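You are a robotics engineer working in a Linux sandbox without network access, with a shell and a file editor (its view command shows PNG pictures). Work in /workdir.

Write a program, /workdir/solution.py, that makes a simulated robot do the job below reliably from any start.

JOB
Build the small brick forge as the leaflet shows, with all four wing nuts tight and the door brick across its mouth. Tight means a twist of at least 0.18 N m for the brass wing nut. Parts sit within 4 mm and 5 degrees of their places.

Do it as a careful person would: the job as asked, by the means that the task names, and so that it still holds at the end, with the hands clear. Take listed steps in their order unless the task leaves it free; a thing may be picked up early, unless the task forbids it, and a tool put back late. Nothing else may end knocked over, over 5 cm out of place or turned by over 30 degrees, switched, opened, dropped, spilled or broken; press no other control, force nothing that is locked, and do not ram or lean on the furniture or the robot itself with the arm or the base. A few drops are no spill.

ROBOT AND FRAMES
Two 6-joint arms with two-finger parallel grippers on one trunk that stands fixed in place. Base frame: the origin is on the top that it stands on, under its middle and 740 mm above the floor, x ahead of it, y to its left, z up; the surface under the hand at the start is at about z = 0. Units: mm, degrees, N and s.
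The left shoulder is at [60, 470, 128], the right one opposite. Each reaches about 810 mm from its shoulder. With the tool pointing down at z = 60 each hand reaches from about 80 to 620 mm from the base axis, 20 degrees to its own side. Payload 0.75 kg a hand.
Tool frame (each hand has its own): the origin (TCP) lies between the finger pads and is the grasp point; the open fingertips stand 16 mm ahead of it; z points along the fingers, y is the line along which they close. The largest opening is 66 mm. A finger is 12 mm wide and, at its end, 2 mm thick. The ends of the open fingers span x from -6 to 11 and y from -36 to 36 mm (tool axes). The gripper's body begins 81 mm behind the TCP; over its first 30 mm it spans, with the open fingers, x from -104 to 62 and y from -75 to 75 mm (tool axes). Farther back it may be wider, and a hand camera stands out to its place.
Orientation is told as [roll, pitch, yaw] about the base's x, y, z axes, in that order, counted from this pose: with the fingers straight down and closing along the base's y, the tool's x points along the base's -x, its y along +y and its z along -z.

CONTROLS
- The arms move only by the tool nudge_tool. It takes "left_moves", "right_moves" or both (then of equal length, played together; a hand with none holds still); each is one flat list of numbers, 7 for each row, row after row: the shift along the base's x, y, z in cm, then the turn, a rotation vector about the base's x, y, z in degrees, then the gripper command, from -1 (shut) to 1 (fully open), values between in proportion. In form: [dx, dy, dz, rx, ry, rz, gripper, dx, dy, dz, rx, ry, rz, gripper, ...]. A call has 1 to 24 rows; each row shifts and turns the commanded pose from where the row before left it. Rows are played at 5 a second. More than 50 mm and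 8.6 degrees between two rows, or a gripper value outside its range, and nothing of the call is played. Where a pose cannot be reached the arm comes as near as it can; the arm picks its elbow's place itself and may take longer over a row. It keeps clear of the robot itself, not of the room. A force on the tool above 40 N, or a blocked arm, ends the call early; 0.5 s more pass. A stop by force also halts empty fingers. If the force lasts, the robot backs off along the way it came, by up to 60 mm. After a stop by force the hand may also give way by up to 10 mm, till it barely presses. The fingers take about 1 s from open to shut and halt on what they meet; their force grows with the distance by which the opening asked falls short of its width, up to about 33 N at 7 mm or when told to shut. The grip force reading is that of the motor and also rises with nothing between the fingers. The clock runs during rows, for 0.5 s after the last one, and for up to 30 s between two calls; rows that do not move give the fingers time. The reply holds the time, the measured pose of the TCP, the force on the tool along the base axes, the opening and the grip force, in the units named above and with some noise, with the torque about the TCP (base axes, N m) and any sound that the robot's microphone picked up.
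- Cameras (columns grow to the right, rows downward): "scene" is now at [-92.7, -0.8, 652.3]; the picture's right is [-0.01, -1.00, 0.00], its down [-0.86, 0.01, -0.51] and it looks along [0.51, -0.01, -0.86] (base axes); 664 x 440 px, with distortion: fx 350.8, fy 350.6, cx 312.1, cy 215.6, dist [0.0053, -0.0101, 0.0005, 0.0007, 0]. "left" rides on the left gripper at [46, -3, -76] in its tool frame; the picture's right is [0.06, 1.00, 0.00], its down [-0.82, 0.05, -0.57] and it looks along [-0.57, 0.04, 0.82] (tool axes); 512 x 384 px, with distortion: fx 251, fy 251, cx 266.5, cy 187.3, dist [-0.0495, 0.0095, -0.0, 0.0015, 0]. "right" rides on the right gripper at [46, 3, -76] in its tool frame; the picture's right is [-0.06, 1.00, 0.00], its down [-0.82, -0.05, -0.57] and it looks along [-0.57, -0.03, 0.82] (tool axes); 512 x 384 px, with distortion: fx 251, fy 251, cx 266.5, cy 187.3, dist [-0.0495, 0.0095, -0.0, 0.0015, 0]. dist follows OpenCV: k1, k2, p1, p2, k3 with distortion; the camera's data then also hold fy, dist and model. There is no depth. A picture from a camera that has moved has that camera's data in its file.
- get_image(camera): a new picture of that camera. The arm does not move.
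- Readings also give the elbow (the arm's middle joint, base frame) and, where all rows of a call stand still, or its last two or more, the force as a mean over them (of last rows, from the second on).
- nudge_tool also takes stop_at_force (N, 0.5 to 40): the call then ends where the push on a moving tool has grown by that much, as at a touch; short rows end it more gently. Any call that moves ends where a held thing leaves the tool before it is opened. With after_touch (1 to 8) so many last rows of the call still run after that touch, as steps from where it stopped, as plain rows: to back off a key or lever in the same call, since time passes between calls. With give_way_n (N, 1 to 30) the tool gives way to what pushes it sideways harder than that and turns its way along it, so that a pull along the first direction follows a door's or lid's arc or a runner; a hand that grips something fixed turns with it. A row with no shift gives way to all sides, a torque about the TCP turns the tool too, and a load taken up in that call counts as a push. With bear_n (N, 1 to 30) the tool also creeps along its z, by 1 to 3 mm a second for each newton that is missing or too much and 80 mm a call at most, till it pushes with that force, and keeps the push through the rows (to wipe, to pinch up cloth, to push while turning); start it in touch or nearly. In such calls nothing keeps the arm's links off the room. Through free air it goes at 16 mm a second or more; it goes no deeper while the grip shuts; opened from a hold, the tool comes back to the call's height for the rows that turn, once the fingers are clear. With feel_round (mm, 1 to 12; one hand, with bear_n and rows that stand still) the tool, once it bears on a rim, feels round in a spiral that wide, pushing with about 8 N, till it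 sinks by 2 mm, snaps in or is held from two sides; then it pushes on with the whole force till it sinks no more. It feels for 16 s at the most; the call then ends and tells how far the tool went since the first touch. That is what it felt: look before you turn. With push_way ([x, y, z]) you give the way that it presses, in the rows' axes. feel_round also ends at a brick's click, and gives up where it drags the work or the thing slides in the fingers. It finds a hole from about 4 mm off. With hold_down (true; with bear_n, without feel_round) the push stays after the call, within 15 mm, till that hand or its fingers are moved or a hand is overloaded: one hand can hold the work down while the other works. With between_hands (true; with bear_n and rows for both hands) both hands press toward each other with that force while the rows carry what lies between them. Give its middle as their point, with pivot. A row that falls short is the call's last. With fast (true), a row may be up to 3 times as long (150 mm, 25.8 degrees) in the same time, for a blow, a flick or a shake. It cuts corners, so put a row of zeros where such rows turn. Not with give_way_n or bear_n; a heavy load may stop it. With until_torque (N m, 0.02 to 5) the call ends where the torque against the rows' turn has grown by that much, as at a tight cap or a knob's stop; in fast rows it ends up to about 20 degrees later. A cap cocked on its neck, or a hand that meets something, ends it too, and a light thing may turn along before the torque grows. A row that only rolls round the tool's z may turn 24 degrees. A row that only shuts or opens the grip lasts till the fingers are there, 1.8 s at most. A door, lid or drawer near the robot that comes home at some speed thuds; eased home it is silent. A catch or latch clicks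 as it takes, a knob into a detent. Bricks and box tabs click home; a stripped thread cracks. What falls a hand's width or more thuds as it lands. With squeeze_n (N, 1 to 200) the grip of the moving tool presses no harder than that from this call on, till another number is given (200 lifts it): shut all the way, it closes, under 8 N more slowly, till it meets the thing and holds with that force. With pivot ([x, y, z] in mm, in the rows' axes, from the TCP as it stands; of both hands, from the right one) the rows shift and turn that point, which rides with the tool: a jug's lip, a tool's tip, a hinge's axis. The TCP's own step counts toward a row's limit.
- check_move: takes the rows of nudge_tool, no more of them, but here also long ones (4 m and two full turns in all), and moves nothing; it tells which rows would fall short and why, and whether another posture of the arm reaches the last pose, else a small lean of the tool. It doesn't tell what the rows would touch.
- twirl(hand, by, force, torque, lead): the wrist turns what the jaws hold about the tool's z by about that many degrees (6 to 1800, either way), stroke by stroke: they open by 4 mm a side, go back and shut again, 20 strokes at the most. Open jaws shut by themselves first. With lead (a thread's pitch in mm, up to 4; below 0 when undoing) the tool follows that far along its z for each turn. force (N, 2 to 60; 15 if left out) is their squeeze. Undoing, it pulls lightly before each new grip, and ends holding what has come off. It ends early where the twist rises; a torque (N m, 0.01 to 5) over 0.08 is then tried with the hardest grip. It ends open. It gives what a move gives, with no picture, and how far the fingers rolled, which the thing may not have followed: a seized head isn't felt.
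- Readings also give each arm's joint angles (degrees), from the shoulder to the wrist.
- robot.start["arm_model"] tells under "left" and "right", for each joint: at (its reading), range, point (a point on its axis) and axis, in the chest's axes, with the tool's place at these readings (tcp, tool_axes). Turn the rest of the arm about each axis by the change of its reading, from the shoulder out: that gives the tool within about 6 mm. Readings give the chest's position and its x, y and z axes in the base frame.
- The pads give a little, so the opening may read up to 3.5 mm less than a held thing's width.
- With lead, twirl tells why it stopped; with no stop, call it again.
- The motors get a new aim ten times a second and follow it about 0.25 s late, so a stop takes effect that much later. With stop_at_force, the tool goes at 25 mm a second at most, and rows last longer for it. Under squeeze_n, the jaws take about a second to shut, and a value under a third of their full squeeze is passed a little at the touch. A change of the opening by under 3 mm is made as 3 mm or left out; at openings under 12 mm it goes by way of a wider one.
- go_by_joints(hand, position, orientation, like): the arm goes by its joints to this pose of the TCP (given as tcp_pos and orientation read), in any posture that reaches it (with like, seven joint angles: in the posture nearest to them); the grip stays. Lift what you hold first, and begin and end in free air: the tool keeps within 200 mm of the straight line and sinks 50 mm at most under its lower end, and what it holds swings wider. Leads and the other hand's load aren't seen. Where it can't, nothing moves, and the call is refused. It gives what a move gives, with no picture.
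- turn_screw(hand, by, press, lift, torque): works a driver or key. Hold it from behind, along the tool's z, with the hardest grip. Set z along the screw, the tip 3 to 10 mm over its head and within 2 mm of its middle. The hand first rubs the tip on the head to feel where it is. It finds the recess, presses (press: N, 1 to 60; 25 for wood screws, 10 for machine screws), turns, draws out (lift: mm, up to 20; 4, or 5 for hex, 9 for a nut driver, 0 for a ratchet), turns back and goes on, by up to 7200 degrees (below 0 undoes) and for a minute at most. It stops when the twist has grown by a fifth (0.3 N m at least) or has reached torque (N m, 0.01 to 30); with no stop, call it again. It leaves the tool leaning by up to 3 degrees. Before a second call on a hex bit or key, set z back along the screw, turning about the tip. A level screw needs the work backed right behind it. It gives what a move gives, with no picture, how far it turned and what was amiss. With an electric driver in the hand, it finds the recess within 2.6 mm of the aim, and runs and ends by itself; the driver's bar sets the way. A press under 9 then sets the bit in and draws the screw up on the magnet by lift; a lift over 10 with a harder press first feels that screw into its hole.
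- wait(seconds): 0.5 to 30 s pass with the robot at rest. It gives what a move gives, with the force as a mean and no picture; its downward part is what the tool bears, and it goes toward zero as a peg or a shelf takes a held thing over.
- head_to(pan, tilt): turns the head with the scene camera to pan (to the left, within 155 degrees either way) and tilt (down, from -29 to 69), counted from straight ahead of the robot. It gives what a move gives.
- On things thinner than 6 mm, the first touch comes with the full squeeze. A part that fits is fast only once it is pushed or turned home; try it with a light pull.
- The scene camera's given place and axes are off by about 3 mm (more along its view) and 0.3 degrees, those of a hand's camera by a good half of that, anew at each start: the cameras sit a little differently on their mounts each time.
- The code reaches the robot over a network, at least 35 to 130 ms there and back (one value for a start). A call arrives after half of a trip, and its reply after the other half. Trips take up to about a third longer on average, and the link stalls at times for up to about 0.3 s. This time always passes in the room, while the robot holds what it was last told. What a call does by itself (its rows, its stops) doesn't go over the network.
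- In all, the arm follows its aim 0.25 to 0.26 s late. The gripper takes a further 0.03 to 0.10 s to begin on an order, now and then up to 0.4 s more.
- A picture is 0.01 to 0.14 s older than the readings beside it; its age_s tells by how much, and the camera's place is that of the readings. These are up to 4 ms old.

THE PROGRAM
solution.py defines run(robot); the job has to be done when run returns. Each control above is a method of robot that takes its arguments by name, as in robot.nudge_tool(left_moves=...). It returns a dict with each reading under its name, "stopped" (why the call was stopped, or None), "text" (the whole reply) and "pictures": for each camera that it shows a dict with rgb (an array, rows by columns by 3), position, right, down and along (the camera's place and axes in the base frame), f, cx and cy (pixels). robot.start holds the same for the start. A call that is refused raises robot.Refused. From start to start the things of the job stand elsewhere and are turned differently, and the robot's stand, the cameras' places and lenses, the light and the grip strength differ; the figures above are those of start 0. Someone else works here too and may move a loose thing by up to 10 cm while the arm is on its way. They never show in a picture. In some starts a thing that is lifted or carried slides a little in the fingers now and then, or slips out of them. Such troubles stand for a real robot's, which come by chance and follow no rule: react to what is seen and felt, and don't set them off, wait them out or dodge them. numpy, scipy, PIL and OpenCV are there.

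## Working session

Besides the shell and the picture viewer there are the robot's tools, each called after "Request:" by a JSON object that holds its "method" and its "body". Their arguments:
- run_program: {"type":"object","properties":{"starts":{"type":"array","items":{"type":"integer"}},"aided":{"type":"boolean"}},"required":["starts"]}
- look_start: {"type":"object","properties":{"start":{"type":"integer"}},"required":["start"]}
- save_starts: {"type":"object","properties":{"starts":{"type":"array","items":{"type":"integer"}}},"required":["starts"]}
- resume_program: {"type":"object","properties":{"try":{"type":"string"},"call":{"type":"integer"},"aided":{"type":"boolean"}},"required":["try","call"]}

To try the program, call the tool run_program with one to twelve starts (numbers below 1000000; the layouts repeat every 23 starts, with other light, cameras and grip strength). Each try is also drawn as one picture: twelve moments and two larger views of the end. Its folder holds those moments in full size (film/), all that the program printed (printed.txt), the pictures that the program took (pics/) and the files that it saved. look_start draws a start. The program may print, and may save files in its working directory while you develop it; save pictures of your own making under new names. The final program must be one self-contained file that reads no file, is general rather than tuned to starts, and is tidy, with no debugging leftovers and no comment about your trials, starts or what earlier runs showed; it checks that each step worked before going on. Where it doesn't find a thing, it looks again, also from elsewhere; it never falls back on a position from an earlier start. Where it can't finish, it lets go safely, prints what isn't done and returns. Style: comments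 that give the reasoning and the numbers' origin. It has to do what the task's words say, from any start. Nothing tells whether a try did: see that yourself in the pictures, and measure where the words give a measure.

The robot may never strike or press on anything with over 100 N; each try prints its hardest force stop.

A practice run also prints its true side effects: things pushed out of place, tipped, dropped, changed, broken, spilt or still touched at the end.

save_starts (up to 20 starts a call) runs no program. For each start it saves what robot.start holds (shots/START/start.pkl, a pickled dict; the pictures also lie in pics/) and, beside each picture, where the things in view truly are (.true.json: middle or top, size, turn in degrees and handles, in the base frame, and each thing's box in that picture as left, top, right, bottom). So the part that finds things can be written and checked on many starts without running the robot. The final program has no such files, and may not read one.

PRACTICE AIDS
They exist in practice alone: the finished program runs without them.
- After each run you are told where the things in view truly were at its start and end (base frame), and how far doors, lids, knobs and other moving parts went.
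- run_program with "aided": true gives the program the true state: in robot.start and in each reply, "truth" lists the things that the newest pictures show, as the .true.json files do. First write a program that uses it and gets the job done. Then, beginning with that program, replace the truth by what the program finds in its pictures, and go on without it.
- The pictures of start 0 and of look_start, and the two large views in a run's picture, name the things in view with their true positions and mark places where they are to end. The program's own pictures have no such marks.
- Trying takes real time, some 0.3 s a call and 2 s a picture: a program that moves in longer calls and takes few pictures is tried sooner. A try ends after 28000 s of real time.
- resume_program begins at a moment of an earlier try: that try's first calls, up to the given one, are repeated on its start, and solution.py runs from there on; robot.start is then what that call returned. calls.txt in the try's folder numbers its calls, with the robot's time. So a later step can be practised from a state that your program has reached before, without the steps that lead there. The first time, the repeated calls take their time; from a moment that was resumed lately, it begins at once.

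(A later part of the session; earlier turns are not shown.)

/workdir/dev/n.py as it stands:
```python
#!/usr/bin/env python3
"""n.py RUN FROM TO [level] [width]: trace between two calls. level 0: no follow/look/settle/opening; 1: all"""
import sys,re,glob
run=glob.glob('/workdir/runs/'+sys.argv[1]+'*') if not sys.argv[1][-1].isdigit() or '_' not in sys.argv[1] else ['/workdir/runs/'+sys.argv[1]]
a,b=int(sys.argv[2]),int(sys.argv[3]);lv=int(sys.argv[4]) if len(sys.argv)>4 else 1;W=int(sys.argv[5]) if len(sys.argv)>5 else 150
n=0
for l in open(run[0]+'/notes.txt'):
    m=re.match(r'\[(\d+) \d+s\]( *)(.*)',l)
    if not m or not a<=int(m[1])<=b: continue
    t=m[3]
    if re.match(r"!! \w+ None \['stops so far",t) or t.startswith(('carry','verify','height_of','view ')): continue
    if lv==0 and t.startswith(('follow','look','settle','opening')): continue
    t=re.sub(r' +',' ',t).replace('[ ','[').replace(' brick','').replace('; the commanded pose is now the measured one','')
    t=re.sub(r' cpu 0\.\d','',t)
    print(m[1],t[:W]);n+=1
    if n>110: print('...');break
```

Request:
{"method": "run_program", "body": {"starts": [184,185,186,187,188,189,190,191,192,193,194,195], "aided": true}}

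```text
start 184: the program ran to its end; ended at 1792 s after 998 calls; force stops 0; side effects: none; picture: runs/037_start184/film.png
truly, at the start (base frame, mm): forge base middle [196.0, -31.0, 74.0], turned -88.0 degrees; wall brick middle [240.0, 113.0, 16.0], turned -97.0 degrees; wall brick middle [260.0, 189.0, 16.0], turned -88.0 degrees; wall brick middle [319.0, 255.0, 16.0], turned -85.0 degrees; wall brick middle [265.0, 444.0, 16.0], turned -4.0 degrees; short brick middle [526.0, 230.0, 16.0], turned -132.0 degrees; roof brick middle [180.0, -246.0, 16.0], turned -89.0 degrees; clamp strap middle [234.0, -445.0, 15.0], turned 32.0 degrees; short brick middle [391.0, -128.0, 16.0], turned 66.0 degrees; roof brick middle [320.0, -291.0, 16.0], turned -85.0 degrees; clamp strap middle [264.0, -493.0, 15.0], turned 32.0 degrees; burner brick middle [429.0, -271.0, 28.0], turned -82.0 degrees; gas burner middle [202.0, 317.0, 74.0], turned -74.0 degrees; door brick middle [359.0, 24.0, 37.0], turned -97.0 degrees; brass wing nut middle [248.0, -334.0, 5.0], turned 109.0 degrees; brass wing nut middle [519.0, -554.0, 5.0], turned 168.0 degrees
truly, at the end (base frame, mm): forge base middle [196.0, -31.0, 74.0], turned -88.0 degrees; wall brick middle [214.0, 28.0, 54.0], turned -88.0 degrees; wall brick middle [219.0, -90.0, 54.0], turned 92.0 degrees; wall brick middle [215.0, 29.0, 86.0], turned -87.0 degrees; wall brick middle [220.0, -88.0, 86.0], turned -88.0 degrees; roof brick middle [267.0, -29.0, 118.0], turned -88.0 degrees; clamp strap middle [268.0, -29.0, 136.0], turned 92.0 degrees; roof brick middle [166.0, -32.0, 118.0], turned 92.0 degrees; clamp strap middle [165.0, -33.0, 136.0], turned 92.0 degrees; burner brick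 middle [217.0, -29.0, 130.0], turned 93.0 degrees; gas burner middle [216.0, -29.0, 181.0], turned 86.0 degrees; door brick middle [122.0, -36.0, 75.0], turned 93.0 degrees; brass wing nut middle [266.0, 31.0, 148.0], turned 139.0 degrees; brass wing nut middle [169.0, -91.0, 148.0], turned -157.0 degrees; brass wing nut middle [164.0, 27.0, 148.0], turned -172.0 degrees; brass wing nut middle [271.0, -87.0, 148.0], turned -9.0 degrees
The forge is built and its wing nuts are tight.
calls 998 time 1792.1 cpu 175 done 17 troubles 2 MB 359

start 185: the program ran to its end; ended at 1899 s after 1107 calls; force stops 0; side effects: none; picture: runs/037_start185/film.png
truly, at the start (base frame, mm): forge base middle [313.0, -90.0, 74.0], turned -90.0 degrees; wall brick middle [292.0, 51.0, 16.0], turned -84.0 degrees; wall brick middle [173.0, 172.0, 16.0], turned -100.0 degrees; wall brick middle [128.0, -27.0, 16.0], turned -153.0 degrees; wall brick middle [293.0, 355.0, 16.0], turned 126.0 degrees; short brick middle [492.0, 8.0, 16.0], turned 36.0 degrees; roof brick middle [62.0, -184.0, 16.0], turned -156.0 degrees; clamp strap middle [265.0, -434.0, 15.0], turned -8.0 degrees; short brick middle [485.0, 214.0, 16.0], turned -145.0 degrees; roof brick middle [585.0, -432.0, 16.0], turned -19.0 degrees; clamp strap middle [257.0, -490.0, 15.0], turned -8.0 degrees; burner brick middle [368.0, -300.0, 28.0], turned -141.0 degrees; gas burner middle [421.0, 131.0, 74.0], turned -130.0 degrees; door brick middle [497.0, -162.0, 37.0], turned 90.0 degrees; brass wing nut middle [397.0, -540.0, 5.0], turned 104.0 degrees; brass wing nut middle [407.0, -640.0, 5.0], turned -79.0 degrees
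truly, at the end (base frame, mm): forge base middle [314.0, -90.0, 74.0], turned -90.0 degrees; wall brick middle [335.0, -32.0, 54.0], turned -90.0 degrees; wall brick middle [334.0, -30.0, 86.0], turned 90.0 degrees; wall brick middle [334.0, -150.0, 54.0], turned 90.0 degrees; wall brick middle [335.0, -149.0, 86.0], turned -91.0 degrees; roof brick middle [385.0, -90.0, 118.0], turned -90.0 degrees; clamp strap middle [385.0, -90.0, 136.0], turned 90.0 degrees; roof brick middle [285.0, -91.0, 118.0], turned 90.0 degrees; clamp strap middle [284.0, -89.0, 136.0], turned 89.0 degrees; burner brick middle [335.0, -91.0, 130.0], turned 90.0 degrees; gas burner middle [335.0, -90.0, 181.0], turned 107.0 degrees; door brick middle [240.0, -90.0, 75.0], turned -90.0 degrees; brass wing nut middle [284.0, -31.0, 148.0], turned 19.0 degrees; brass wing nut middle [284.0, -149.0, 148.0], turned 132.0 degrees; brass wing nut middle [386.0, -149.0, 148.0], turned 171.0 degrees; brass wing nut middle [386.0, -31.0, 148.0], turned 127.0 degrees
The forge is built and its wing nuts are tight.
calls 1107 time 1898.9 cpu 169 done 17 troubles 1 MB 359

start 186: the program ran to its end; ended at 2038 s after 1239 calls; force stops 0; side effects: none; picture: runs/037_start186/film.png
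truly, at the start (base frame, mm): forge base middle [409.0, 55.0, 74.0], turned 101.0 degrees; wall brick middle [287.0, 225.0, 16.0], turned -89.0 degrees; wall brick middle [199.0, 344.0, 16.0], turned 134.0 degrees; wall brick middle [291.0, 521.0, 16.0], turned 21.0 degrees; wall brick middle [497.0, 581.0, 16.0], turned -96.0 degrees; short brick middle [351.0, 298.0, 16.0], turned 158.0 degrees; roof brick middle [179.0, 99.0, 16.0], turned -63.0 degrees; clamp strap middle [304.0, -320.0, 15.0], turned -3.0 degrees; short brick middle [524.0, 385.0, 16.0], turned -10.0 degrees; roof brick middle [225.0, -102.0, 16.0], turned -99.0 degrees; clamp strap middle [301.0, -376.0, 15.0], turned -3.0 degrees; burner brick middle [591.0, -316.0, 28.0], turned -146.0 degrees; gas burner middle [436.0, 406.0, 74.0], turned 171.0 degrees; door brick middle [518.0, 247.0, 37.0], turned -102.0 degrees; brass wing nut middle [524.0, -190.0, 5.0], turned 59.0 degrees; brass wing nut middle [476.0, -241.0, 5.0], turned 56.0 degrees
truly, at the end (base frame, mm): forge base middle [409.0, 54.0, 74.0], turned 101.0 degrees; wall brick middle [399.0, -9.0, 54.0], turned 101.0 degrees; wall brick middle [376.0, 109.0, 54.0], turned 101.0 degrees; wall brick middle [400.0, -9.0, 86.0], turned -79.0 degrees; wall brick middle [377.0, 108.0, 86.0], turned 101.0 degrees; short brick middle [332.0, 38.0, 54.0], turned 101.0 degrees; roof brick middle [438.0, 60.0, 118.0], turned -79.0 degrees; clamp strap middle [338.0, 40.0, 136.0], turned 100.0 degrees; short brick middle [332.0, 39.0, 86.0], turned -79.0 degrees; roof brick middle [338.0, 39.0, 118.0], turned -79.0 degrees; clamp strap middle [438.0, 59.0, 136.0], turned 101.0 degrees; burner brick middle [390.0, 50.0, 130.0],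 turned -79.0 degrees; gas burner middle [390.0, 50.0, 181.0], turned -85.0 degrees; door brick middle [479.0, 68.0, 75.0], turned 101.0 degrees; brass wing nut middle [450.0, 2.0, 148.0], turned 116.0 degrees; brass wing nut middle [427.0, 118.0, 148.0], turned -34.0 degrees
The forge is built and its wing nuts are tight.
calls 1239 time 2038.4 cpu 165 done 17 troubles 1 MB 359

start 187: the program ran to its end; ended at 1986 s after 1137 calls; force stops 0; side effects: none; picture: runs/037_start187/film.png
truly, at the start (base frame, mm): forge base middle [331.0, 3.0, 74.0], turned -88.0 degrees; wall brick middle [287.0, 154.0, 16.0], turned -85.0 degrees; wall brick middle [168.0, 72.0, 16.0], turned 176.0 degrees; wall brick middle [428.0, 248.0, 16.0], turned 92.0 degrees; wall brick middle [302.0, 517.0, 16.0], turned -46.0 degrees; short brick middle [515.0, 373.0, 16.0], turned 110.0 degrees; roof brick middle [364.0, -464.0, 16.0], turned 12.0 degrees; clamp strap middle [234.0, -327.0, 15.0], turned -10.0 degrees; short brick middle [177.0, 293.0, 16.0], turned -179.0 degrees; roof brick middle [111.0, -158.0, 16.0], turned -81.0 degrees; clamp strap middle [225.0, -383.0, 15.0], turned -10.0 degrees; burner brick middle [474.0, -202.0, 28.0], turned 99.0 degrees; gas burner middle [280.0, 229.0, 74.0], turned 66.0 degrees; door brick middle [497.0, 63.0, 37.0], turned 85.0 degrees; brass wing nut middle [485.0, -87.0, 5.0], turned 83.0 degrees; brass wing nut middle [599.0, -404.0, 5.0], turned 83.0 degrees
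truly, at the end (base frame, mm): forge base middle [331.0, 3.0, 74.0], turned -88.0 degrees; wall brick middle [352.0, 62.0, 86.0], turned 92.0 degrees; wall brick middle [351.0, 63.0, 54.0], turned -88.0 degrees; wall brick middle [354.0, -54.0, 54.0], turned -88.0 degrees; wall brick middle [354.0, -55.0, 86.0], turned -88.0 degrees; roof brick middle [301.0, 2.0, 118.0], turned 92.0 degrees; clamp strap middle [403.0, 5.0, 136.0], turned -88.0 degrees; roof brick middle [403.0, 5.0, 118.0], turned -88.0 degrees; clamp strap middle [301.0, 2.0, 136.0], turned -88.0 degrees; burner brick middle [351.0, 4.0, 130.0], turned 92.0 degrees; gas burner middle [352.0, 3.0, 181.0], turned 23.0 degrees; door brick middle [258.0, 0.0, 75.0], turned -89.0 degrees; brass wing nut middle [402.0, 65.0, 148.0], turned 136.0 degrees; brass wing nut middle [300.0, 61.0, 148.0], turned 138.0 degrees; brass wing nut middle [303.0, -57.0, 148.0], turned 167.0 degrees; brass wing nut middle [405.0, -53.0, 148.0], turned -85.0 degrees
The forge is built and its wing nuts are tight.
calls 1137 time 1986.0 cpu 199 done 17 troubles 1 MB 359

start 188: the program ran to its end; ended at 1925 s after 1088 calls; force stops 0; side effects: none; picture: runs/037_start188/film.png
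truly, at the start (base frame, mm): forge base middle [299.0, -127.0, 74.0], turned -89.0 degrees; wall brick middle [342.0, 63.0, 16.0], turned -155.0 degrees; wall brick middle [100.0, -18.0, 16.0], turned 10.0 degrees; wall brick middle [159.0, 186.0, 16.0], turned -70.0 degrees; wall brick middle [379.0, 210.0, 16.0], turned -63.0 degrees; short brick middle [473.0, -100.0, 16.0], turned 114.0 degrees; roof brick middle [35.0, -202.0, 16.0], turned -139.0 degrees; clamp strap middle [349.0, -490.0, 15.0], turned -20.0 degrees; short brick middle [200.0, 331.0, 16.0], turned 13.0 degrees; roof brick middle [302.0, -351.0, 16.0], turned -23.0 degrees; clamp strap middle [329.0, -543.0, 15.0], turned -20.0 degrees; burner brick middle [517.0, -368.0, 28.0], turned -91.0 degrees; gas burner middle [560.0, 287.0, 74.0], turned 26.0 degrees; door brick middle [422.0, 435.0, 37.0], turned 130.0 degrees; brass wing nut middle [181.0, -527.0, 5.0], turned 60.0 degrees; brass wing nut middle [579.0, -394.0, 5.0], turned -150.0 degrees
truly, at the end (base frame, mm): forge base middle [299.0, -127.0, 74.0], turned -89.0 degrees; wall brick middle [319.0, -68.0, 54.0], turned 91.0 degrees; wall brick middle [321.0, -185.0, 54.0], turned 92.0 degrees; wall brick middle [322.0, -185.0, 86.0], turned 91.0 degrees; wall brick middle [320.0, -68.0, 86.0], turned 91.0 degrees; roof brick middle [270.0, -127.0, 118.0], turned -89.0 degrees; clamp strap middle [372.0, -125.0, 136.0], turned 90.0 degrees; roof brick middle [372.0, -126.0, 118.0], turned 91.0 degrees; clamp strap middle [270.0, -126.0, 136.0], turned -90.0 degrees; burner brick middle [320.0, -127.0, 130.0], turned 91.0 degrees; gas burner middle [319.0, -126.0, 181.0], turned -99.0 degrees; door brick middle [226.0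, -129.0, 75.0], turned -89.0 degrees; brass wing nut middle [268.0, -68.0, 148.0], turned 173.0 degrees; brass wing nut middle [373.0, -184.0, 148.0], turned 170.0 degrees; brass wing nut middle [370.0, -66.0, 148.0], turned -41.0 degrees; brass wing nut middle [271.0, -186.0, 148.0], turned 18.0 degrees
The forge is built and its wing nuts are tight.
calls 1088 time 1925.2 cpu 198 done 17 troubles 1 MB 359

start 189: the program ran to its end; ended at 1833 s after 1080 calls; force stops 0; side effects: none; picture: runs/037_start189/film.png
truly, at the start (base frame, mm): forge base middle [282.0, 26.0, 74.0], turned -89.0 degrees; wall brick middle [87.0, 172.0, 16.0], turned 82.0 degrees; wall brick middle [97.0, 278.0, 16.0], turned -113.0 degrees; wall brick middle [265.0, 429.0, 16.0], turned -85.0 degrees; wall brick middle [594.0, 294.0, 16.0], turned 65.0 degrees; short brick middle [334.0, 189.0, 16.0], turned -162.0 degrees; roof brick middle [85.0, -174.0, 16.0], turned 26.0 degrees; clamp strap middle [246.0, -349.0, 15.0], turned 26.0 degrees; short brick middle [611.0, 422.0, 16.0], turned -1.0 degrees; roof brick middle [303.0, -200.0, 16.0], turned -113.0 degrees; clamp strap middle [271.0, -400.0, 15.0], turned 26.0 degrees; burner brick middle [452.0, -190.0, 28.0], turned 54.0 degrees; gas burner middle [367.0, 286.0, 74.0], turned -25.0 degrees; door brick middle [496.0, 70.0, 37.0], turned -118.0 degrees; brass wing nut middle [433.0, -83.0, 5.0], turned 18.0 degrees; brass wing nut middle [530.0, -329.0, 5.0], turned -172.0 degrees
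truly, at the end (base frame, mm): forge base middle [282.0, 26.0, 74.0], turned -89.0 degrees; wall brick middle [302.0, 86.0, 54.0], turned -89.0 degrees; wall brick middle [305.0, -33.0, 54.0], turned 91.0 degrees; wall brick middle [303.0, 85.0, 86.0], turned 91.0 degrees; wall brick middle [304.0, -31.0, 86.0], turned 91.0 degrees; roof brick middle [252.0, 26.0, 118.0], turned -89.0 degrees; clamp strap middle [354.0, 28.0, 136.0], turned 91.0 degrees; roof brick middle [353.0, 28.0, 118.0], turned 91.0 degrees; clamp strap middle [252.0, 25.0, 136.0], turned 90.0 degrees; burner brick middle [304.0, 27.0, 130.0], turned -89.0 degrees; gas burner middle [305.0, 27.0, 181.0], turned -47.0 degrees; door brick middle [208.0, 24.0, 75.0], turned -88.0 degrees; brass wing nut middle [353.0, 87.0, 148.0], turned -39.0 degrees; brass wing nut middle [251.0, 85.0, 148.0], turned 137.0 degrees; brass wing nut middle [355.0, -31.0, 148.0], turned -9.0 degrees; brass wing nut middle [253.0, -33.0, 148.0], turned 36.0 degrees
The forge is built and its wing nuts are tight.
calls 1080 time 1833.3 cpu 180 done 17 troubles 2 MB 354

start 190: the program ran to its end; ended at 1867 s after 1074 calls; force stops 0; side effects: none; picture: runs/037_start190/film.png
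truly, at the start (base frame, mm): forge base middle [271.0, -51.0, 74.0], turned -88.0 degrees; wall brick middle [296.0, 117.0, 16.0], turned 80.0 degrees; wall brick middle [279.0, 187.0, 16.0], turned -91.0 degrees; wall brick middle [84.0, 122.0, 16.0], turned -179.0 degrees; wall brick middle [121.0, 292.0, 16.0], turned 134.0 degrees; short brick middle [484.0, 143.0, 16.0], turned -115.0 degrees; roof brick middle [155.0, -284.0, 16.0], turned 153.0 degrees; clamp strap middle [322.0, -408.0, 15.0], turned -5.0 degrees; short brick middle [515.0, 372.0, 16.0], turned -123.0 degrees; roof brick middle [346.0, -304.0, 16.0], turned -25.0 degrees; clamp strap middle [317.0, -464.0, 15.0], turned -5.0 degrees; burner brick middle [464.0, 0.0, 28.0], turned -62.0 degrees; gas burner middle [416.0, 278.0, 74.0], turned 26.0 degrees; door brick middle [268.0, 254.0, 37.0], turned -15.0 degrees; brass wing nut middle [437.0, -522.0, 5.0], turned 132.0 degrees; brass wing nut middle [486.0, -435.0, 5.0], turned -161.0 degrees
truly, at the end (base frame, mm): forge base middle [271.0, -51.0, 74.0], turned -88.0 degrees; wall brick middle [291.0, 9.0, 54.0], turned -88.0 degrees; wall brick middle [294.0, -108.0, 54.0], turned -88.0 degrees; wall brick middle [292.0, 9.0, 86.0], turned -88.0 degrees; wall brick middle [296.0, -108.0, 86.0], turned 92.0 degrees; roof brick middle [242.0, -52.0, 118.0], turned 92.0 degrees; clamp strap middle [344.0, -47.0, 136.0], turned -89.0 degrees; roof brick middle [344.0, -47.0, 118.0], turned -88.0 degrees; clamp strap middle [242.0, -53.0, 136.0], turned 92.0 degrees; burner brick middle [294.0, -51.0, 130.0], turned -88.0 degrees; gas burner middle [294.0, -52.0, 181.0], turned 23.0 degrees; door brick middle [198.0, -53.0, 75.0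], turned 92.0 degrees; brass wing nut middle [244.0, -111.0, 148.0], turned 168.0 degrees; brass wing nut middle [240.0, 7.0, 148.0], turned -148.0 degrees; brass wing nut middle [346.0, -107.0, 148.0], turned 7.0 degrees; brass wing nut middle [342.0, 11.0, 148.0], turned 111.0 degrees
The forge is built and its wing nuts are tight.
calls 1074 time 1867.4 cpu 156 done 17 troubles 2 MB 359

start 191: the program ran to its end; ended at 1715 s after 1014 calls; force stops 0; side effects: none; picture: runs/037_start191/film.png
truly, at the start (base frame, mm): forge base middle [313.0, 26.0, 74.0], turned -89.0 degrees; wall brick middle [142.0, 12.0, 16.0], turned -14.0 degrees; wall brick middle [230.0, 191.0, 16.0], turned -67.0 degrees; wall brick middle [192.0, 329.0, 16.0], turned -92.0 degrees; wall brick middle [333.0, 492.0, 16.0], turned -172.0 degrees; short brick middle [362.0, 203.0, 16.0], turned 124.0 degrees; roof brick middle [200.0, -189.0, 16.0], turned 95.0 degrees; clamp strap middle [351.0, -349.0, 15.0], turned -7.0 degrees; short brick middle [614.0, 332.0, 16.0], turned -113.0 degrees; roof brick middle [377.0, -223.0, 16.0], turned -42.0 degrees; clamp strap middle [344.0, -404.0, 15.0], turned -7.0 degrees; burner brick middle [532.0, -426.0, 28.0], turned 176.0 degrees; gas burner middle [468.0, 154.0, 74.0], turned -21.0 degrees; door brick middle [484.0, 250.0, 37.0], turned 172.0 degrees; brass wing nut middle [184.0, -388.0, 5.0], turned 139.0 degrees; brass wing nut middle [392.0, -458.0, 5.0], turned 173.0 degrees
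truly, at the end (base frame, mm): forge base middle [312.0, 26.0, 74.0], turned -89.0 degrees; wall brick middle [335.0, -33.0, 54.0], turned -89.0 degrees; wall brick middle [333.0, 86.0, 54.0], turned -89.0 degrees; wall brick middle [333.0, 86.0, 86.0], turned -89.0 degrees; wall brick middle [336.0, -33.0, 86.0], turned -89.0 degrees; roof brick middle [283.0, 25.0, 118.0], turned -89.0 degrees; clamp strap middle [385.0, 26.0, 136.0], turned 90.0 degrees; roof brick middle [385.0, 26.0, 118.0], turned 91.0 degrees; clamp strap middle [283.0, 25.0, 136.0], turned 91.0 degrees; burner brick middle [335.0, 26.0, 130.0], turned 91.0 degrees; gas burner middle [335.0, 26.0, 181.0], turned 52.0 degrees; door brick middle [239.0, 24.0, 75.0], turned 91.0 degrees; brass wing nut middle [386.0, -32.0, 148.0], turned 109.0 degrees; brass wing nut middle [284.0, -33.0, 148.0], turned -164.0 degrees; brass wing nut middle [282.0, 85.0, 148.0], turned 138.0 degrees; brass wing nut middle [384.0, 86.0, 148.0], turned 143.0 degrees
The forge is built and its wing nuts are tight.
calls 1014 time 1714.8 cpu 164 done 17 troubles 2 MB 359

start 192: the program ran to its end; ended at 1782 s after 1080 calls; force stops 0; side effects: none; picture: runs/037_start192/film.png
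truly, at the start (base frame, mm): forge base middle [314.0, 60.0, 74.0], turned -90.0 degrees; wall brick middle [133.0, 71.0, 16.0], turned -153.0 degrees; wall brick middle [266.0, 301.0, 16.0], turned -90.0 degrees; wall brick middle [283.0, 377.0, 16.0], turned -86.0 degrees; wall brick middle [259.0, 537.0, 16.0], turned 173.0 degrees; short brick middle [275.0, 212.0, 16.0], turned 37.0 degrees; roof brick middle [498.0, -124.0, 16.0], turned 106.0 degrees; clamp strap middle [368.0, -297.0, 15.0], turned 0.0 degrees; short brick middle [586.0, 385.0, 16.0], turned 155.0 degrees; roof brick middle [222.0, -130.0, 16.0], turned -122.0 degrees; clamp strap middle [368.0, -353.0, 15.0], turned 0.0 degrees; burner brick middle [389.0, -155.0, 28.0], turned -89.0 degrees; gas burner middle [622.0, 461.0, 74.0], turned -139.0 degrees; door brick middle [445.0, 274.0, 37.0], turned 105.0 degrees; brass wing nut middle [514.0, -363.0, 5.0], turned -84.0 degrees; brass wing nut middle [303.0, -437.0, 5.0], turned -9.0 degrees
truly, at the end (base frame, mm): forge base middle [313.0, 60.0, 74.0], turned -90.0 degrees; wall brick middle [334.0, 1.0, 54.0], turned -90.0 degrees; wall brick middle [336.0, 120.0, 54.0], turned -90.0 degrees; wall brick middle [334.0, 119.0, 86.0], turned -90.0 degrees; wall brick middle [336.0, 1.0, 86.0], turned -90.0 degrees; roof brick middle [386.0, 60.0, 118.0], turned 90.0 degrees; clamp strap middle [385.0, 61.0, 136.0], turned 90.0 degrees; roof brick middle [285.0, 60.0, 118.0], turned -90.0 degrees; clamp strap middle [284.0, 59.0, 136.0], turned 89.0 degrees; burner brick middle [334.0, 60.0, 130.0], turned -90.0 degrees; gas burner middle [334.0, 60.0, 181.0], turned 165.0 degrees; door brick middle [240.0, 59.0, 75.0], turned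 -90.0 degrees; brass wing nut middle [284.0, 1.0, 148.0], turned -121.0 degrees; brass wing nut middle [284.0, 119.0, 148.0], turned -45.0 degrees; brass wing nut middle [386.0, 1.0, 148.0], turned -62.0 degrees; brass wing nut middle [386.0, 119.0, 148.0], turned -40.0 degrees
The forge is built and its wing nuts are tight.
calls 1080 time 1781.7 cpu 143 done 17 troubles 1 MB 359

start 193: the program ran to its end; ended at 1859 s after 1061 calls; force stops 0; side effects: none; picture: runs/037_start193/film.png
truly, at the start (base frame, mm): forge base middle [314.0, -90.0, 74.0], turned -90.0 degrees; wall brick middle [608.0, 188.0, 16.0], turned 97.0 degrees; wall brick middle [132.0, 60.0, 16.0], turned -91.0 degrees; wall brick middle [365.0, 210.0, 16.0], turned -81.0 degrees; wall brick middle [144.0, 163.0, 16.0], turned -104.0 degrees; short brick middle [501.0, -123.0, 16.0], turned -166.0 degrees; roof brick middle [95.0, -237.0, 16.0], turned -16.0 degrees; clamp strap middle [326.0, -453.0, 15.0], turned -13.0 degrees; short brick middle [295.0, 79.0, 16.0], turned -147.0 degrees; roof brick middle [239.0, -284.0, 16.0], turned -88.0 degrees; clamp strap middle [313.0, -508.0, 15.0], turned -13.0 degrees; burner brick middle [397.0, -305.0, 28.0], turned -90.0 degrees; gas burner middle [142.0, 362.0, 74.0], turned -157.0 degrees; door brick middle [442.0, 78.0, 37.0], turned -115.0 degrees; brass wing nut middle [515.0, -272.0, 5.0], turned -11.0 degrees; brass wing nut middle [380.0, -609.0, 5.0], turned 134.0 degrees
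truly, at the end (base frame, mm): forge base middle [313.0, -90.0, 74.0], turned -90.0 degrees; wall brick middle [335.0, -149.0, 86.0], turned 90.0 degrees; wall brick middle [334.0, -31.0, 54.0], turned -90.0 degrees; wall brick middle [334.0, -150.0, 54.0], turned 90.0 degrees; wall brick middle [334.0, -30.0, 86.0], turned 90.0 degrees; roof brick middle [285.0, -89.0, 118.0], turned 90.0 degrees; clamp strap middle [386.0, -89.0, 136.0], turned -90.0 degrees; roof brick middle [386.0, -90.0, 118.0], turned 90.0 degrees; clamp strap middle [284.0, -89.0, 136.0], turned 89.0 degrees; burner brick middle [335.0, -90.0, 130.0], turned -90.0 degrees; gas burner middle [335.0, -90.0, 181.0], turned -17.0 degrees; door brick middle [239.0, -90.0, 75.0], turned -91.0 degrees; brass wing nut middle [386.0, -31.0, 148.0], turned -70.0 degrees; brass wing nut middle [284.0, -149.0, 148.0], turned 18.0 degrees; brass wing nut middle [284.0, -31.0, 148.0], turned -177.0 degrees; brass wing nut middle [386.0, -149.0, 148.0], turned 141.0 degrees
The forge is built and its wing nuts are tight.
calls 1061 time 1858.8 cpu 161 done 17 troubles 5 MB 359

start 194: the program ran to its end; ended at 1873 s after 1079 calls; force stops 0; side effects: none; picture: runs/037_start194/film.png
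truly, at the start (base frame, mm): forge base middle [325.0, 9.0, 74.0], turned -90.0 degrees; wall brick middle [515.0, 279.0, 16.0], turned 93.0 degrees; wall brick middle [294.0, 190.0, 16.0], turned -76.0 degrees; wall brick middle [166.0, 308.0, 16.0], turned -106.0 degrees; wall brick middle [235.0, 451.0, 16.0], turned -22.0 degrees; short brick middle [93.0, 59.0, 16.0], turned 108.0 degrees; roof brick middle [67.0, -112.0, 16.0], turned 164.0 degrees; clamp strap middle [361.0, -323.0, 15.0], turned 3.0 degrees; short brick middle [559.0, 379.0, 16.0], turned 160.0 degrees; roof brick middle [246.0, -203.0, 16.0], turned -93.0 degrees; clamp strap middle [364.0, -379.0, 15.0], turned 3.0 degrees; burner brick middle [450.0, -159.0, 28.0], turned 158.0 degrees; gas burner middle [465.0, 484.0, 74.0], turned -61.0 degrees; door brick middle [505.0, 180.0, 37.0], turned -68.0 degrees; brass wing nut middle [661.0, -257.0, 5.0], turned 26.0 degrees; brass wing nut middle [510.0, -250.0, 5.0], turned -43.0 degrees
truly, at the end (base frame, mm): forge base middle [325.0, 8.0, 74.0], turned -90.0 degrees; wall brick middle [347.0, -52.0, 54.0], turned 90.0 degrees; wall brick middle [346.0, 68.0, 54.0], turned -90.0 degrees; wall brick middle [346.0, 67.0, 86.0], turned -91.0 degrees; wall brick middle [345.0, -50.0, 86.0], turned 90.0 degrees; roof brick middle [295.0, 7.0, 118.0], turned 90.0 degrees; clamp strap middle [396.0, 7.0, 136.0], turned 90.0 degrees; roof brick middle [396.0, 7.0, 118.0], turned -90.0 degrees; clamp strap middle [295.0, 7.0, 136.0], turned 89.0 degrees; burner brick middle [345.0, 8.0, 130.0], turned 90.0 degrees; gas burner middle [344.0, 9.0, 181.0], turned -95.0 degrees; door brick middle [252.0, 8.0, 75.0], turned -91.0 degrees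; brass wing nut middle [295.0, -51.0, 148.0], turned -148.0 degrees; brass wing nut middle [397.0, 67.0, 148.0], turned -40.0 degrees; brass wing nut middle [295.0, 67.0, 148.0], turned 76.0 degrees; brass wing nut middle [397.0, -51.0, 148.0], turned 3.0 degrees
The forge is built and its wing nuts are tight.
calls 1079 time 1873.3 cpu 183 done 17 troubles 1 MB 359

start 195: the program ran to its end; ended at 1724 s after 1000 calls; force stops 0; side effects: none; picture: runs/037_start195/film.png
truly, at the start (base frame, mm): forge base middle [353.0, 10.0, 74.0], turned -90.0 degrees; wall brick middle [114.0, 92.0, 16.0], turned 112.0 degrees; wall brick middle [285.0, 229.0, 16.0], turned -179.0 degrees; wall brick middle [641.0, 352.0, 16.0], turned 139.0 degrees; wall brick middle [235.0, 388.0, 16.0], turned -66.0 degrees; short brick middle [414.0, 313.0, 16.0], turned -68.0 degrees; roof brick middle [99.0, -181.0, 16.0], turned -57.0 degrees; clamp strap middle [298.0, -326.0, 15.0], turned -11.0 degrees; short brick middle [322.0, 559.0, 16.0], turned 34.0 degrees; roof brick middle [309.0, -184.0, 16.0], turned -84.0 degrees; clamp strap middle [287.0, -381.0, 15.0], turned -11.0 degrees; burner brick middle [351.0, -498.0, 28.0], turned 147.0 degrees; gas burner middle [404.0, 185.0, 74.0], turned -174.0 degrees; door brick middle [531.0, 161.0, 37.0], turned 88.0 degrees; brass wing nut middle [548.0, -276.0, 5.0], turned 104.0 degrees; brass wing nut middle [484.0, -338.0, 5.0], turned -175.0 degrees
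truly, at the end (base frame, mm): forge base middle [353.0, 9.0, 74.0], turned -90.0 degrees; wall brick middle [374.0, -50.0, 54.0], turned 90.0 degrees; wall brick middle [374.0, 69.0, 54.0], turned -90.0 degrees; wall brick middle [375.0, -49.0, 86.0], turned 90.0 degrees; wall brick middle [375.0, 68.0, 86.0], turned -90.0 degrees; roof brick middle [323.0, 9.0, 118.0], turned 90.0 degrees; clamp strap middle [426.0, 11.0, 136.0], turned 90.0 degrees; roof brick middle [427.0, 10.0, 118.0], turned -90.0 degrees; clamp strap middle [324.0, 8.0, 136.0], turned 89.0 degrees; burner brick middle [374.0, 11.0, 130.0], turned 91.0 degrees; gas burner middle [374.0, 10.0, 181.0], turned -160.0 degrees; door brick middle [280.0, 10.0, 75.0], turned 90.0 degrees; brass wing nut middle [426.0, -49.0, 148.0], turned -53.0 degrees; brass wing nut middle [324.0, -50.0, 148.0], turned 15.0 degrees; brass wing nut middle [323.0, 68.0, 148.0], turned -38.0 degrees; brass wing nut middle [425.0, 69.0, 148.0], turned -172.0 degrees
The forge is built and its wing nuts are tight.
calls 1000 time 1724.4 cpu 130 done 17 troubles 1 MB 359
```

```bash
cd /workdir; for d in runs/037_*; do echo "== $d"; grep -E "TROUBLE|INJECT|FALLEN|FORGE MOVED|limit at" $d/notes.txt | cut -c1-170; done; python3 dev/fk.py runs/037_* | head -24
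```

```text
== runs/037_start184
[123 218s]         TROUBLE the wall brick is not where it was
[377 623s]     TROUBLE the right arm was stopped: stopped in row 5 (right hand): the held thing left the tool; the commanded pose is now the measured one
== runs/037_start185
[135 256s]         TROUBLE the short brick is not where it was
[149 281s]       FORGE MOVED [1.  0.2] [0.88, 0.84]
== runs/037_start186
[256 380s]       TROUBLE the left arm was stopped: stopped in row 8 (left hand): the held thing left the tool; the commanded pose is now the measured one
== runs/037_start187
[25 40s]     TROUBLE the wing nut is not where it was seen
== runs/037_start188
[190 327s]       TROUBLE the right arm was stopped: stopped in row 19 (right hand): the held thing left the tool; the commanded pose is now the measured one
[203 353s]       FALLEN 3 True wall brick@[357.8  31.7  18.4]/173 88.64118692397902 [([319.0, -68.0, 54.0], 91.0, 0), ([321.0, -185.0, 54.0], 92.0, 0), ([358.0, 29.0, 18.
== runs/037_start189
[212 346s]       TROUBLE the right arm was stopped: stopped in row 5 (right hand): the held thing left the tool; the commanded pose is now the measured one
[258 411s]       TROUBLE the roof brick sits 25.7 mm and 0.3 degrees off
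== runs/037_start190
[59 108s]         TROUBLE the wall brick is not where it was
[300 498s]       TROUBLE the roof brick sits 25.2 mm and 0.4 degrees off
== runs/037_start191
[53 98s]       TROUBLE the left arm was stopped: stopped in row 7 (left hand): the held thing left the tool; the commanded pose is now the measured one
[215 356s]         TROUBLE the roof brick is not where it was
== runs/037_start192
[149 236s]         TROUBLE the short brick is not where it was
== runs/037_start193
[560 964s]       TROUBLE the fingers do not get down round the wing nut
[988 1743s]       TROUBLE the left arm was stopped: out of reach
[991 1745s]       TROUBLE no clear path for the left arm
[994 1750s]       TROUBLE no clear path for the left arm
[997 1754s]       TROUBLE no clear path for the left arm
== runs/037_start194
[648 1117s]       TROUBLE the right arm was stopped: out of reach
== runs/037_start195
[115 197s]     TROUBLE the left arm was stopped: stopped in row 6 (left hand): the held thing left the tool; the commanded pose is now the measured one
1489
k 0 90 z0 [0.2 0.8 1.8 3.  3.8] z1 [-1.  -0.3  1.5  3.1  6.6] off0 [0.7 1.3 2.1 2.8] off1 [1.2 1.9 2.6 2.7]
k 1 58 z0 [-0.4  0.2  2.5  4.   7.3] z1 [-1.5 -0.5  2.2  4.3  9.6] off0 [1.1 1.9 2.1 2.2] off1 [1.4 2.1 4.8 7.7]
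k 2 51 z0 [-0.9  0.8  2.9  4.3  4.9] z1 [-1.6 -0.8  1.6  4.7 11.6] off0 [0.8 1.5 2.  2.4] off1 [1.  1.9 2.6 2.6]
k 3 48 z0 [-0.3  0.4  3.6  5.5 12.2] z1 [-2.3 -0.4  3.4  5.4 11.5] off0 [0.9 1.7 2.2 2.5] off1 [ 1.4  1.9 10.6 18.1]
k 4 47 z0 [ 1.5  2.4  3.5  4.6 11.2] z1 [-0.   0.9  3.8  5.2 11.2] off0 [0.6 1.2 1.9 1.9] off1 [1.1 1.9 2.3 2.3]
k 5 47 z0 [0.6 1.7 4.1 5.9 7.7] z1 [0.2 0.8 2.9 6.  8.4] off0 [0.8 1.4 1.8 2. ] off1 [1.4 2.  2.3 2.4]
k 6 43 z0 [1.1 2.3 4.3 5.8 9. ] z1 [-0.4  0.9  4.5  6.  11.7] off0 [0.8 1.2 1.6 1.7] off1 [1.  2.1 2.5 2.8]
low 1089 z0 [ 0.6  2.5  5.6  9.2 16.8] z1 [-0.2  1.8  5.6  9.4 16.7]
moved [ 0.1  0.5  1.4  2.7  4.4 18.1]
037_start186 818 k 1 [  6.7  -0.8   0.    1.1  -7.4   2.    9.6 108.5] False (21.6, 44.0, 0.2, 23.8, 17.5) 6.9
037_start186 830 k 3 [  4.9  -1.    2.3   1.6  16.    8.5  -1.9 107.4] False (19.2, 45.0, 0.07, 16.8, 18.2) 18.1
037_start186 851 k 2 [ 4.  -0.5  1.4  1.3  2.6  0.3  0.9 60.3] True (19.2, 45.0, 0.01, 24.7, 13.9) 3.3
037_start186 891 k 16 [-5.7 -0.3 -0.3 11.8 -6.6 -3.9 14.2 54.1] False (20.0, 46.0, 0.0, 24.2, 17.5) 7.3
037_start186 929 k 2 [ 0.2  2.6 -0.1  7.8 -5.3 -4.5  8.3 54.8] True (19.7, 45.0, 0.03, 18.7, 17.0) 9.0
037_start189 975 k 14 [-5.7 -0.3 -0.4  8.6  6.2 -2.8  8.4 55. ] False (0.3, 70.0, 0.07, 24.4, 17.4) 6.9
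037_start190 678 k 0 [ 0.6  1.5  0.   2.3  6.  -3.7  1.6 54.4] False (0.2, 75.0, 0.07, 24.1, 17.0) 5.8
037_start191 607 k 8 [-1.7 -0.4  0.7  5.8  5.  -2.9  5.9 54.7] False (4.2, 45.0, 0.05, 23.9, 17.5) 6.5
037_start191 912 k 11 [-3.6  0.8 -0.9  7.6 -4.4  1.   7.  54.8] False (0.2, 65.0, 0.02, 17.5, 17.1) 5.5

037_start184 411 [  7.8  -1.1  -0.6   2.9  -1.    0.2   2.7 111.3] (0.2, 67.0)
037_start184 547 [ 6.7  0.8 -0.5  1.8  1.5  0.3  1.3 97.5] (0.3, 81.0)
037_start184 684 [ 7.5 -0.7  0.2  3.2 -1.9  0.9 -0.1 84.2] (0.4, 77.0)
037_start184 825 [  7.2  -0.7   1.3   3.   -0.8   0.8   0.4 112. ] (0.1, 93.0)
```

View /workdir/runs/037_start186/film.png

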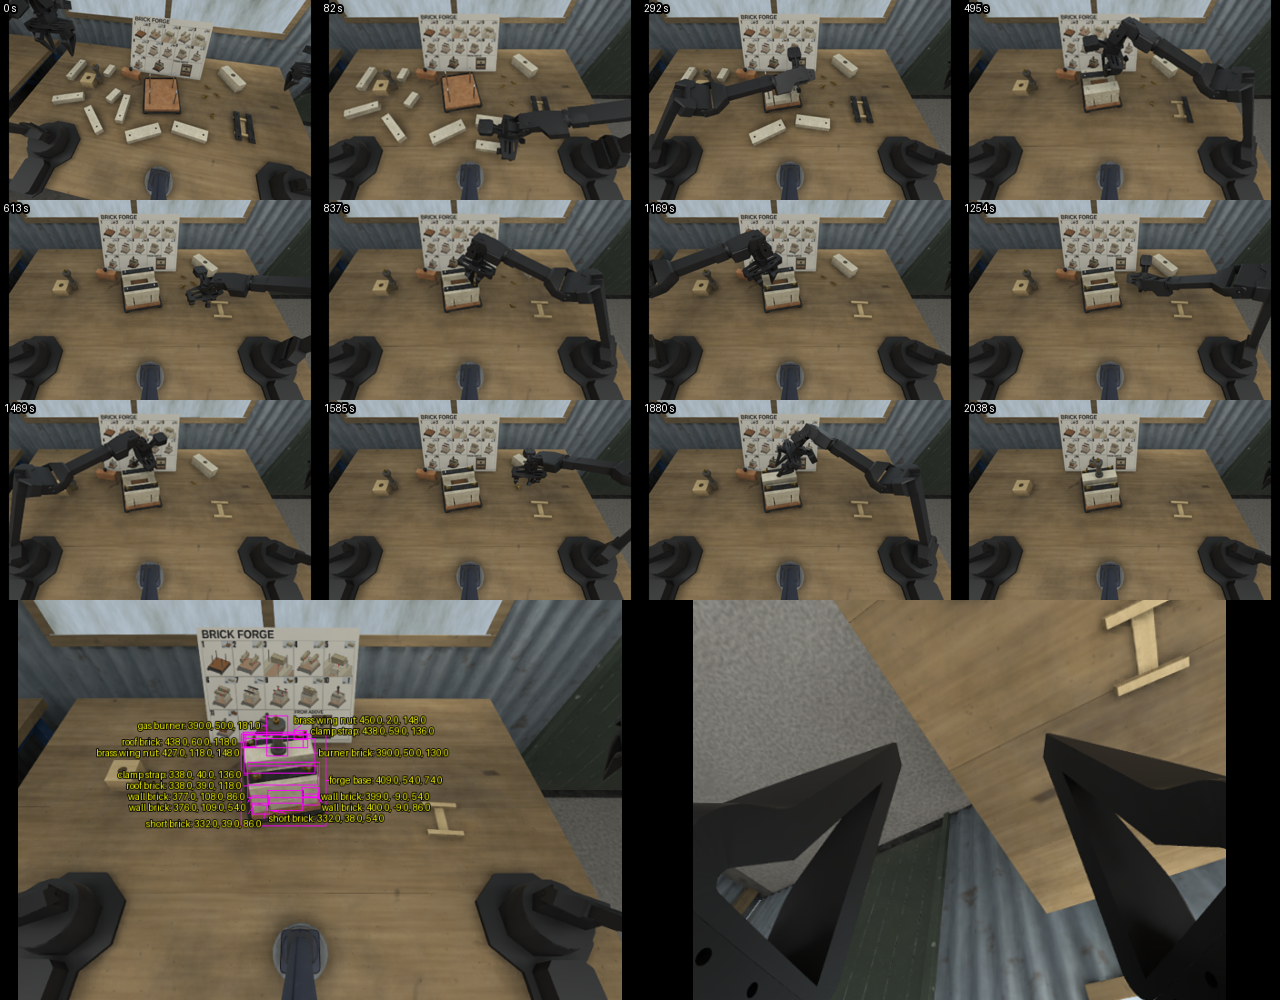

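```bash
cd /workdir; cat dev/rel.py | head -30; python3 dev/n.py 037_start193 975 1012 9 210 | head -60
```

```text
#!/usr/bin/env python3
"""offsets of free parts just before and after release"""
import sys,pickle,numpy as np,re,glob
for run in sys.argv[1:]:
    pics={};f=open(run+'/pics.pkl','rb');base=None
    while True:
        try: c,cam,_,truth,_=pickle.load(f)
        except EOFError: break
        for t in truth or []:
            if 'base' in t['name']: base=t
        pics[c]=(truth or [],base)
    out=[]
    for l in open(run+'/notes.txt'):
        if ' place Goal' in l: d=re.search(r' d(\d+)\)',l).group(1)
        m=re.match(r'\[(\d+) .*check_place \w+ (short|door|burner brick)',l)
        if not m: continue
        c=int(m.group(1));name=m.group(2);goal=np.array([float(v) for v in re.search(r'<\[(.*?)\]',l).group(1).split()]);goal[2]+=37*(name=='door')
        def off(k):
            truth,base=pics[k]
            y=np.radians(base['yaw']+90);R=np.array([[np.cos(y),-np.sin(y)],[np.sin(y),np.cos(y)]]);o=np.array(base['centre'][:2])+R[:,0]*22
            c=[np.r_[(np.array(t['centre'][:2])-o)@R,t['centre'][2]]-goal for t in truth if t['name'].startswith(name)]
            c=[v for v in c if np.linalg.norm(v)<25]
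            return ','.join('%.0f'%v for v in c[0]) if c else '?'
        out.append(f"{name[:2]} d{d} {off(max(k for k in pics if k<=c))}>{off(min(k for k in pics if k>c))}")
    print(run[5:],' | '.join(out))
975 settle [-1.4 -0.5 -0.7 -0.1 0.1 0.3] -> [0.57 -0.14 0.77 -0.13 -0.47 0.05] 2 calls
976 follow 1 9.0 contact lag [-0.4 0.3 -2.2] at [333.2 -91.5 155.7] q3 74 F [-1.5, -2.5, -2.4] w 47.7
977 opening (np.float64(57.0),) 57.7 0.0
978 follow 4 14 lag [-1.6 -0.8 -4.1] at [335.3 -90.7 205. ] q3 65 F [-6.0, -8.1, -4.7] w 57.7
978 check_place right burner@[333.5 -91.1 129.9]/90 <[0. 0. 130.] y90 t0>
979 look right corr [-0.1 0. 0.2] 0.0 strap:0.74 strap:0.73 wing n:0.90 wing n:0.96 wing n:0.90 roof b:1.00 roof b:1.00 wing n:0.53 burner:0.97
980 CHECKPOINT step 15 call 980
980 step 15
981 look scene base:0.95 roof b:0.94 strap:0.83 door b:0.99 burner:0.91 burner:1.00 wall b:0.82 wall b:0.83 wall b:0.90 wall b:0.89 roof b:0.94
981 route [0.0,Stop(left <[136.1 355.1 83.8] y55 t120> o58 d0),Goal(<[333.5 -91.5 107.9] y-105 t0> True),Stop(left <[335.6 -83.6 191.7] y-105 t120> o47 d0)] cpu 1.0
981 grasp burner@[140.8 362.2 0.1]/55 Stop(left <[136.1 355.1 83.8] y55 t120> o58 d0)
982 follow 1 42 lag [-0. -1.8 -6.4] at [230. -538.2 276.4] q3 111 F [5.1, -0.8, 2.4] w 57.7
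983 follow 2 42 lag [-2. 0.4 1. ] at [138.1 354.8 177.8] q3 132 F [0.1, -1.2, 3.4] w 58.3
984 look left corr [-0.2 0.1 -0.8] 0.0 burner:0.77
985 follow 5 14 lag [1.4 0.3 0. ] at [135. 354.7 128.8] q3 136 F [1.1, -0.3, 3.3] w 58.3
986 look left corr [0. 0.1 -0.3] 0.0 burner:0.60
987 follow 2 14 lag [0.6 -0.1 -1.2] at [135.4 354.9 115. ] q3 137 F [-0.3, -0.8, 3.5] w 58.3
987 settle [0.6 -0.1 -1.2 -0.2 -0.2 -0.1] -> [0.63 -0.15 -1.19 -0.16 -0.23 -0.12] 0 calls
988 !! nudge_tool None ["left hand out of reach, approached as far as the arm can: row 4 (row 4: the arm would meet the robot's body; short by 6.0 mm and 0.0 degrees)"] 
988 TROUBLE the left arm was stopped: out of reach
988 recover
991 look scene base:0.92 roof b:0.95 strap:0.84 burner:1.00 door b:0.99 wall b:0.82 roof b:0.97 strap:0.93 wall b:0.92 wall b:0.90 wall b:0.89
991 route [0.0,Stop(left <[140. 353.3 83.8] y85 t120> o58 d0),Goal(<[333.5 -91.5 107.9] y-135 t0> True),Stop(left <[335.6 -83.5 191.7] y-105 t120> o47 d0)] cpu 1.1
991 grasp burner@[140.7 361.8 0.1]/55 Stop(left <[140. 353.3 83.8] y85 t120> o58 d0)
991 TROUBLE no clear path for the left arm
991 recover
994 look scene base:0.94 roof b:0.97 strap:0.84 burner:1.00 door b:0.99 wall b:0.82 roof b:0.97 strap:0.96 wall b:0.88 wall b:0.90 wall b:0.89
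994 route [0.0,Stop(left <[148.9 360.9 83.8] y176 t120> o58 d0),Goal(<[333.6 -91.5 107.9] y135 t0> True),Stop(left <[335.7 -83.5 191.7] y-105 t120> o47 d0)] cpu 1.1
994 grasp burner@[140.7 361.8 0.1]/55 Stop(left <[148.9 360.9 83.8] y176 t120> o58 d0)
994 TROUBLE no clear path for the left arm
994 recover
997 look scene base:0.93 roof b:0.97 strap:0.84 burner:1.00 door b:0.99 wall b:0.79 roof b:0.97 strap:0.93 wall b:0.92 wall b:0.90 wall b:0.94
997 route [0.05109316102135808,Stop(left <[147.5 356.9 83.8] y146 t120> o58 d0),Goal(<[333.6 -91.5 107.9] y165 t0> True),Stop(left <[335.7 -83.5 191.7] y-105 t120> o47 d0)] cpu 1.1
997 grasp burner@[140.7 361.8 0.1]/55 Stop(left <[147.5 356.9 83.8] y146 t120> o58 d0)
997 TROUBLE no clear path for the left arm
997 recover
1000 look scene base:0.92 roof b:0.98 strap:0.83 burner:1.00 door b:0.99 wall b:0.82 roof b:0.94 strap:0.96 wall b:0.92 wall b:0.90 wall b:0.94
1000 route [0.10795522117022727,Stop(left <[144.2 354.1 83.8] y116 t120> o58 d0),Goal(<[333.6 -91.5 107.9] y-165 t0> True),Stop(left <[335.8 -83.5 191.7] y-105 t120> o47 d0)]
1000 grasp burner@[140.7 361.8 0.1]/55 Stop(left <[144.2 354.1 83.8] y116 t120> o58 d0)
1001 follow 5 42 lag [-1.6 -1.9 3. ] at [145.9 356. 175.9] q3 121 F [-0.4, 0.1, 3.7] w 58.3
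1002 look left corr [-0. -0. -0.] 0.0 burner:0.76
1003 follow 4 14 lag [0.4 -1.2 -0.2] at [143.7 355.7 129. ] q3 125 F [-0.3, -0.4, 2.8] w 58.3
1004 look left corr [-0. 0.1 0.1] 0.0 burner:0.67(0.6,0.5)
1005 follow 2 14 lag [0.6 -0.5 -1.4] at [143.8 354.5 115.2] q3 126 F [-0.3, -0.6, 3.6] w 58.3
1005 settle [0.6 -0.5 -1.4 0.1 0.4 -0. ] -> [0.59 -0.55 -1.36 0.09 0.43 -0.04] 0 calls
1006 follow 3 10 contact lag [-1.6 1.1 -1.1] at [145.9 352.9 87. ] q3 126 F [-0.8, -0.9, 2.9] w 58.3
1007 settle [-1.6 1.1 -3.1 -0. 0. -0.2] -> [-0.68 0.51 -0.89 0.23 0.17 0.2 ] 1 calls
1008 opening (0,) 20.8 31.2
1009 follow 3 14 lag [-0.1 1. 0.8] at [144.9 352.5 114. ] q3 125 F [0.2, -0.3, -8.4] w 20.8
1010 look left corr [-0. -0. 0.1] 0.0 burner*:0.82(3.2,1.2)
1010 place Goal(<[333.7 -91.5 107.9] y-165 t0> True) Stop(left <[335.8 -83.5 191.7] y-105 t120> o47 d0)
1012 follow 7 30 lag [1.3 0.8 8.7] at [334.5 -84.7 250.2] q3 59 F [11.3, -13.7, -0.6] w 20.8
```

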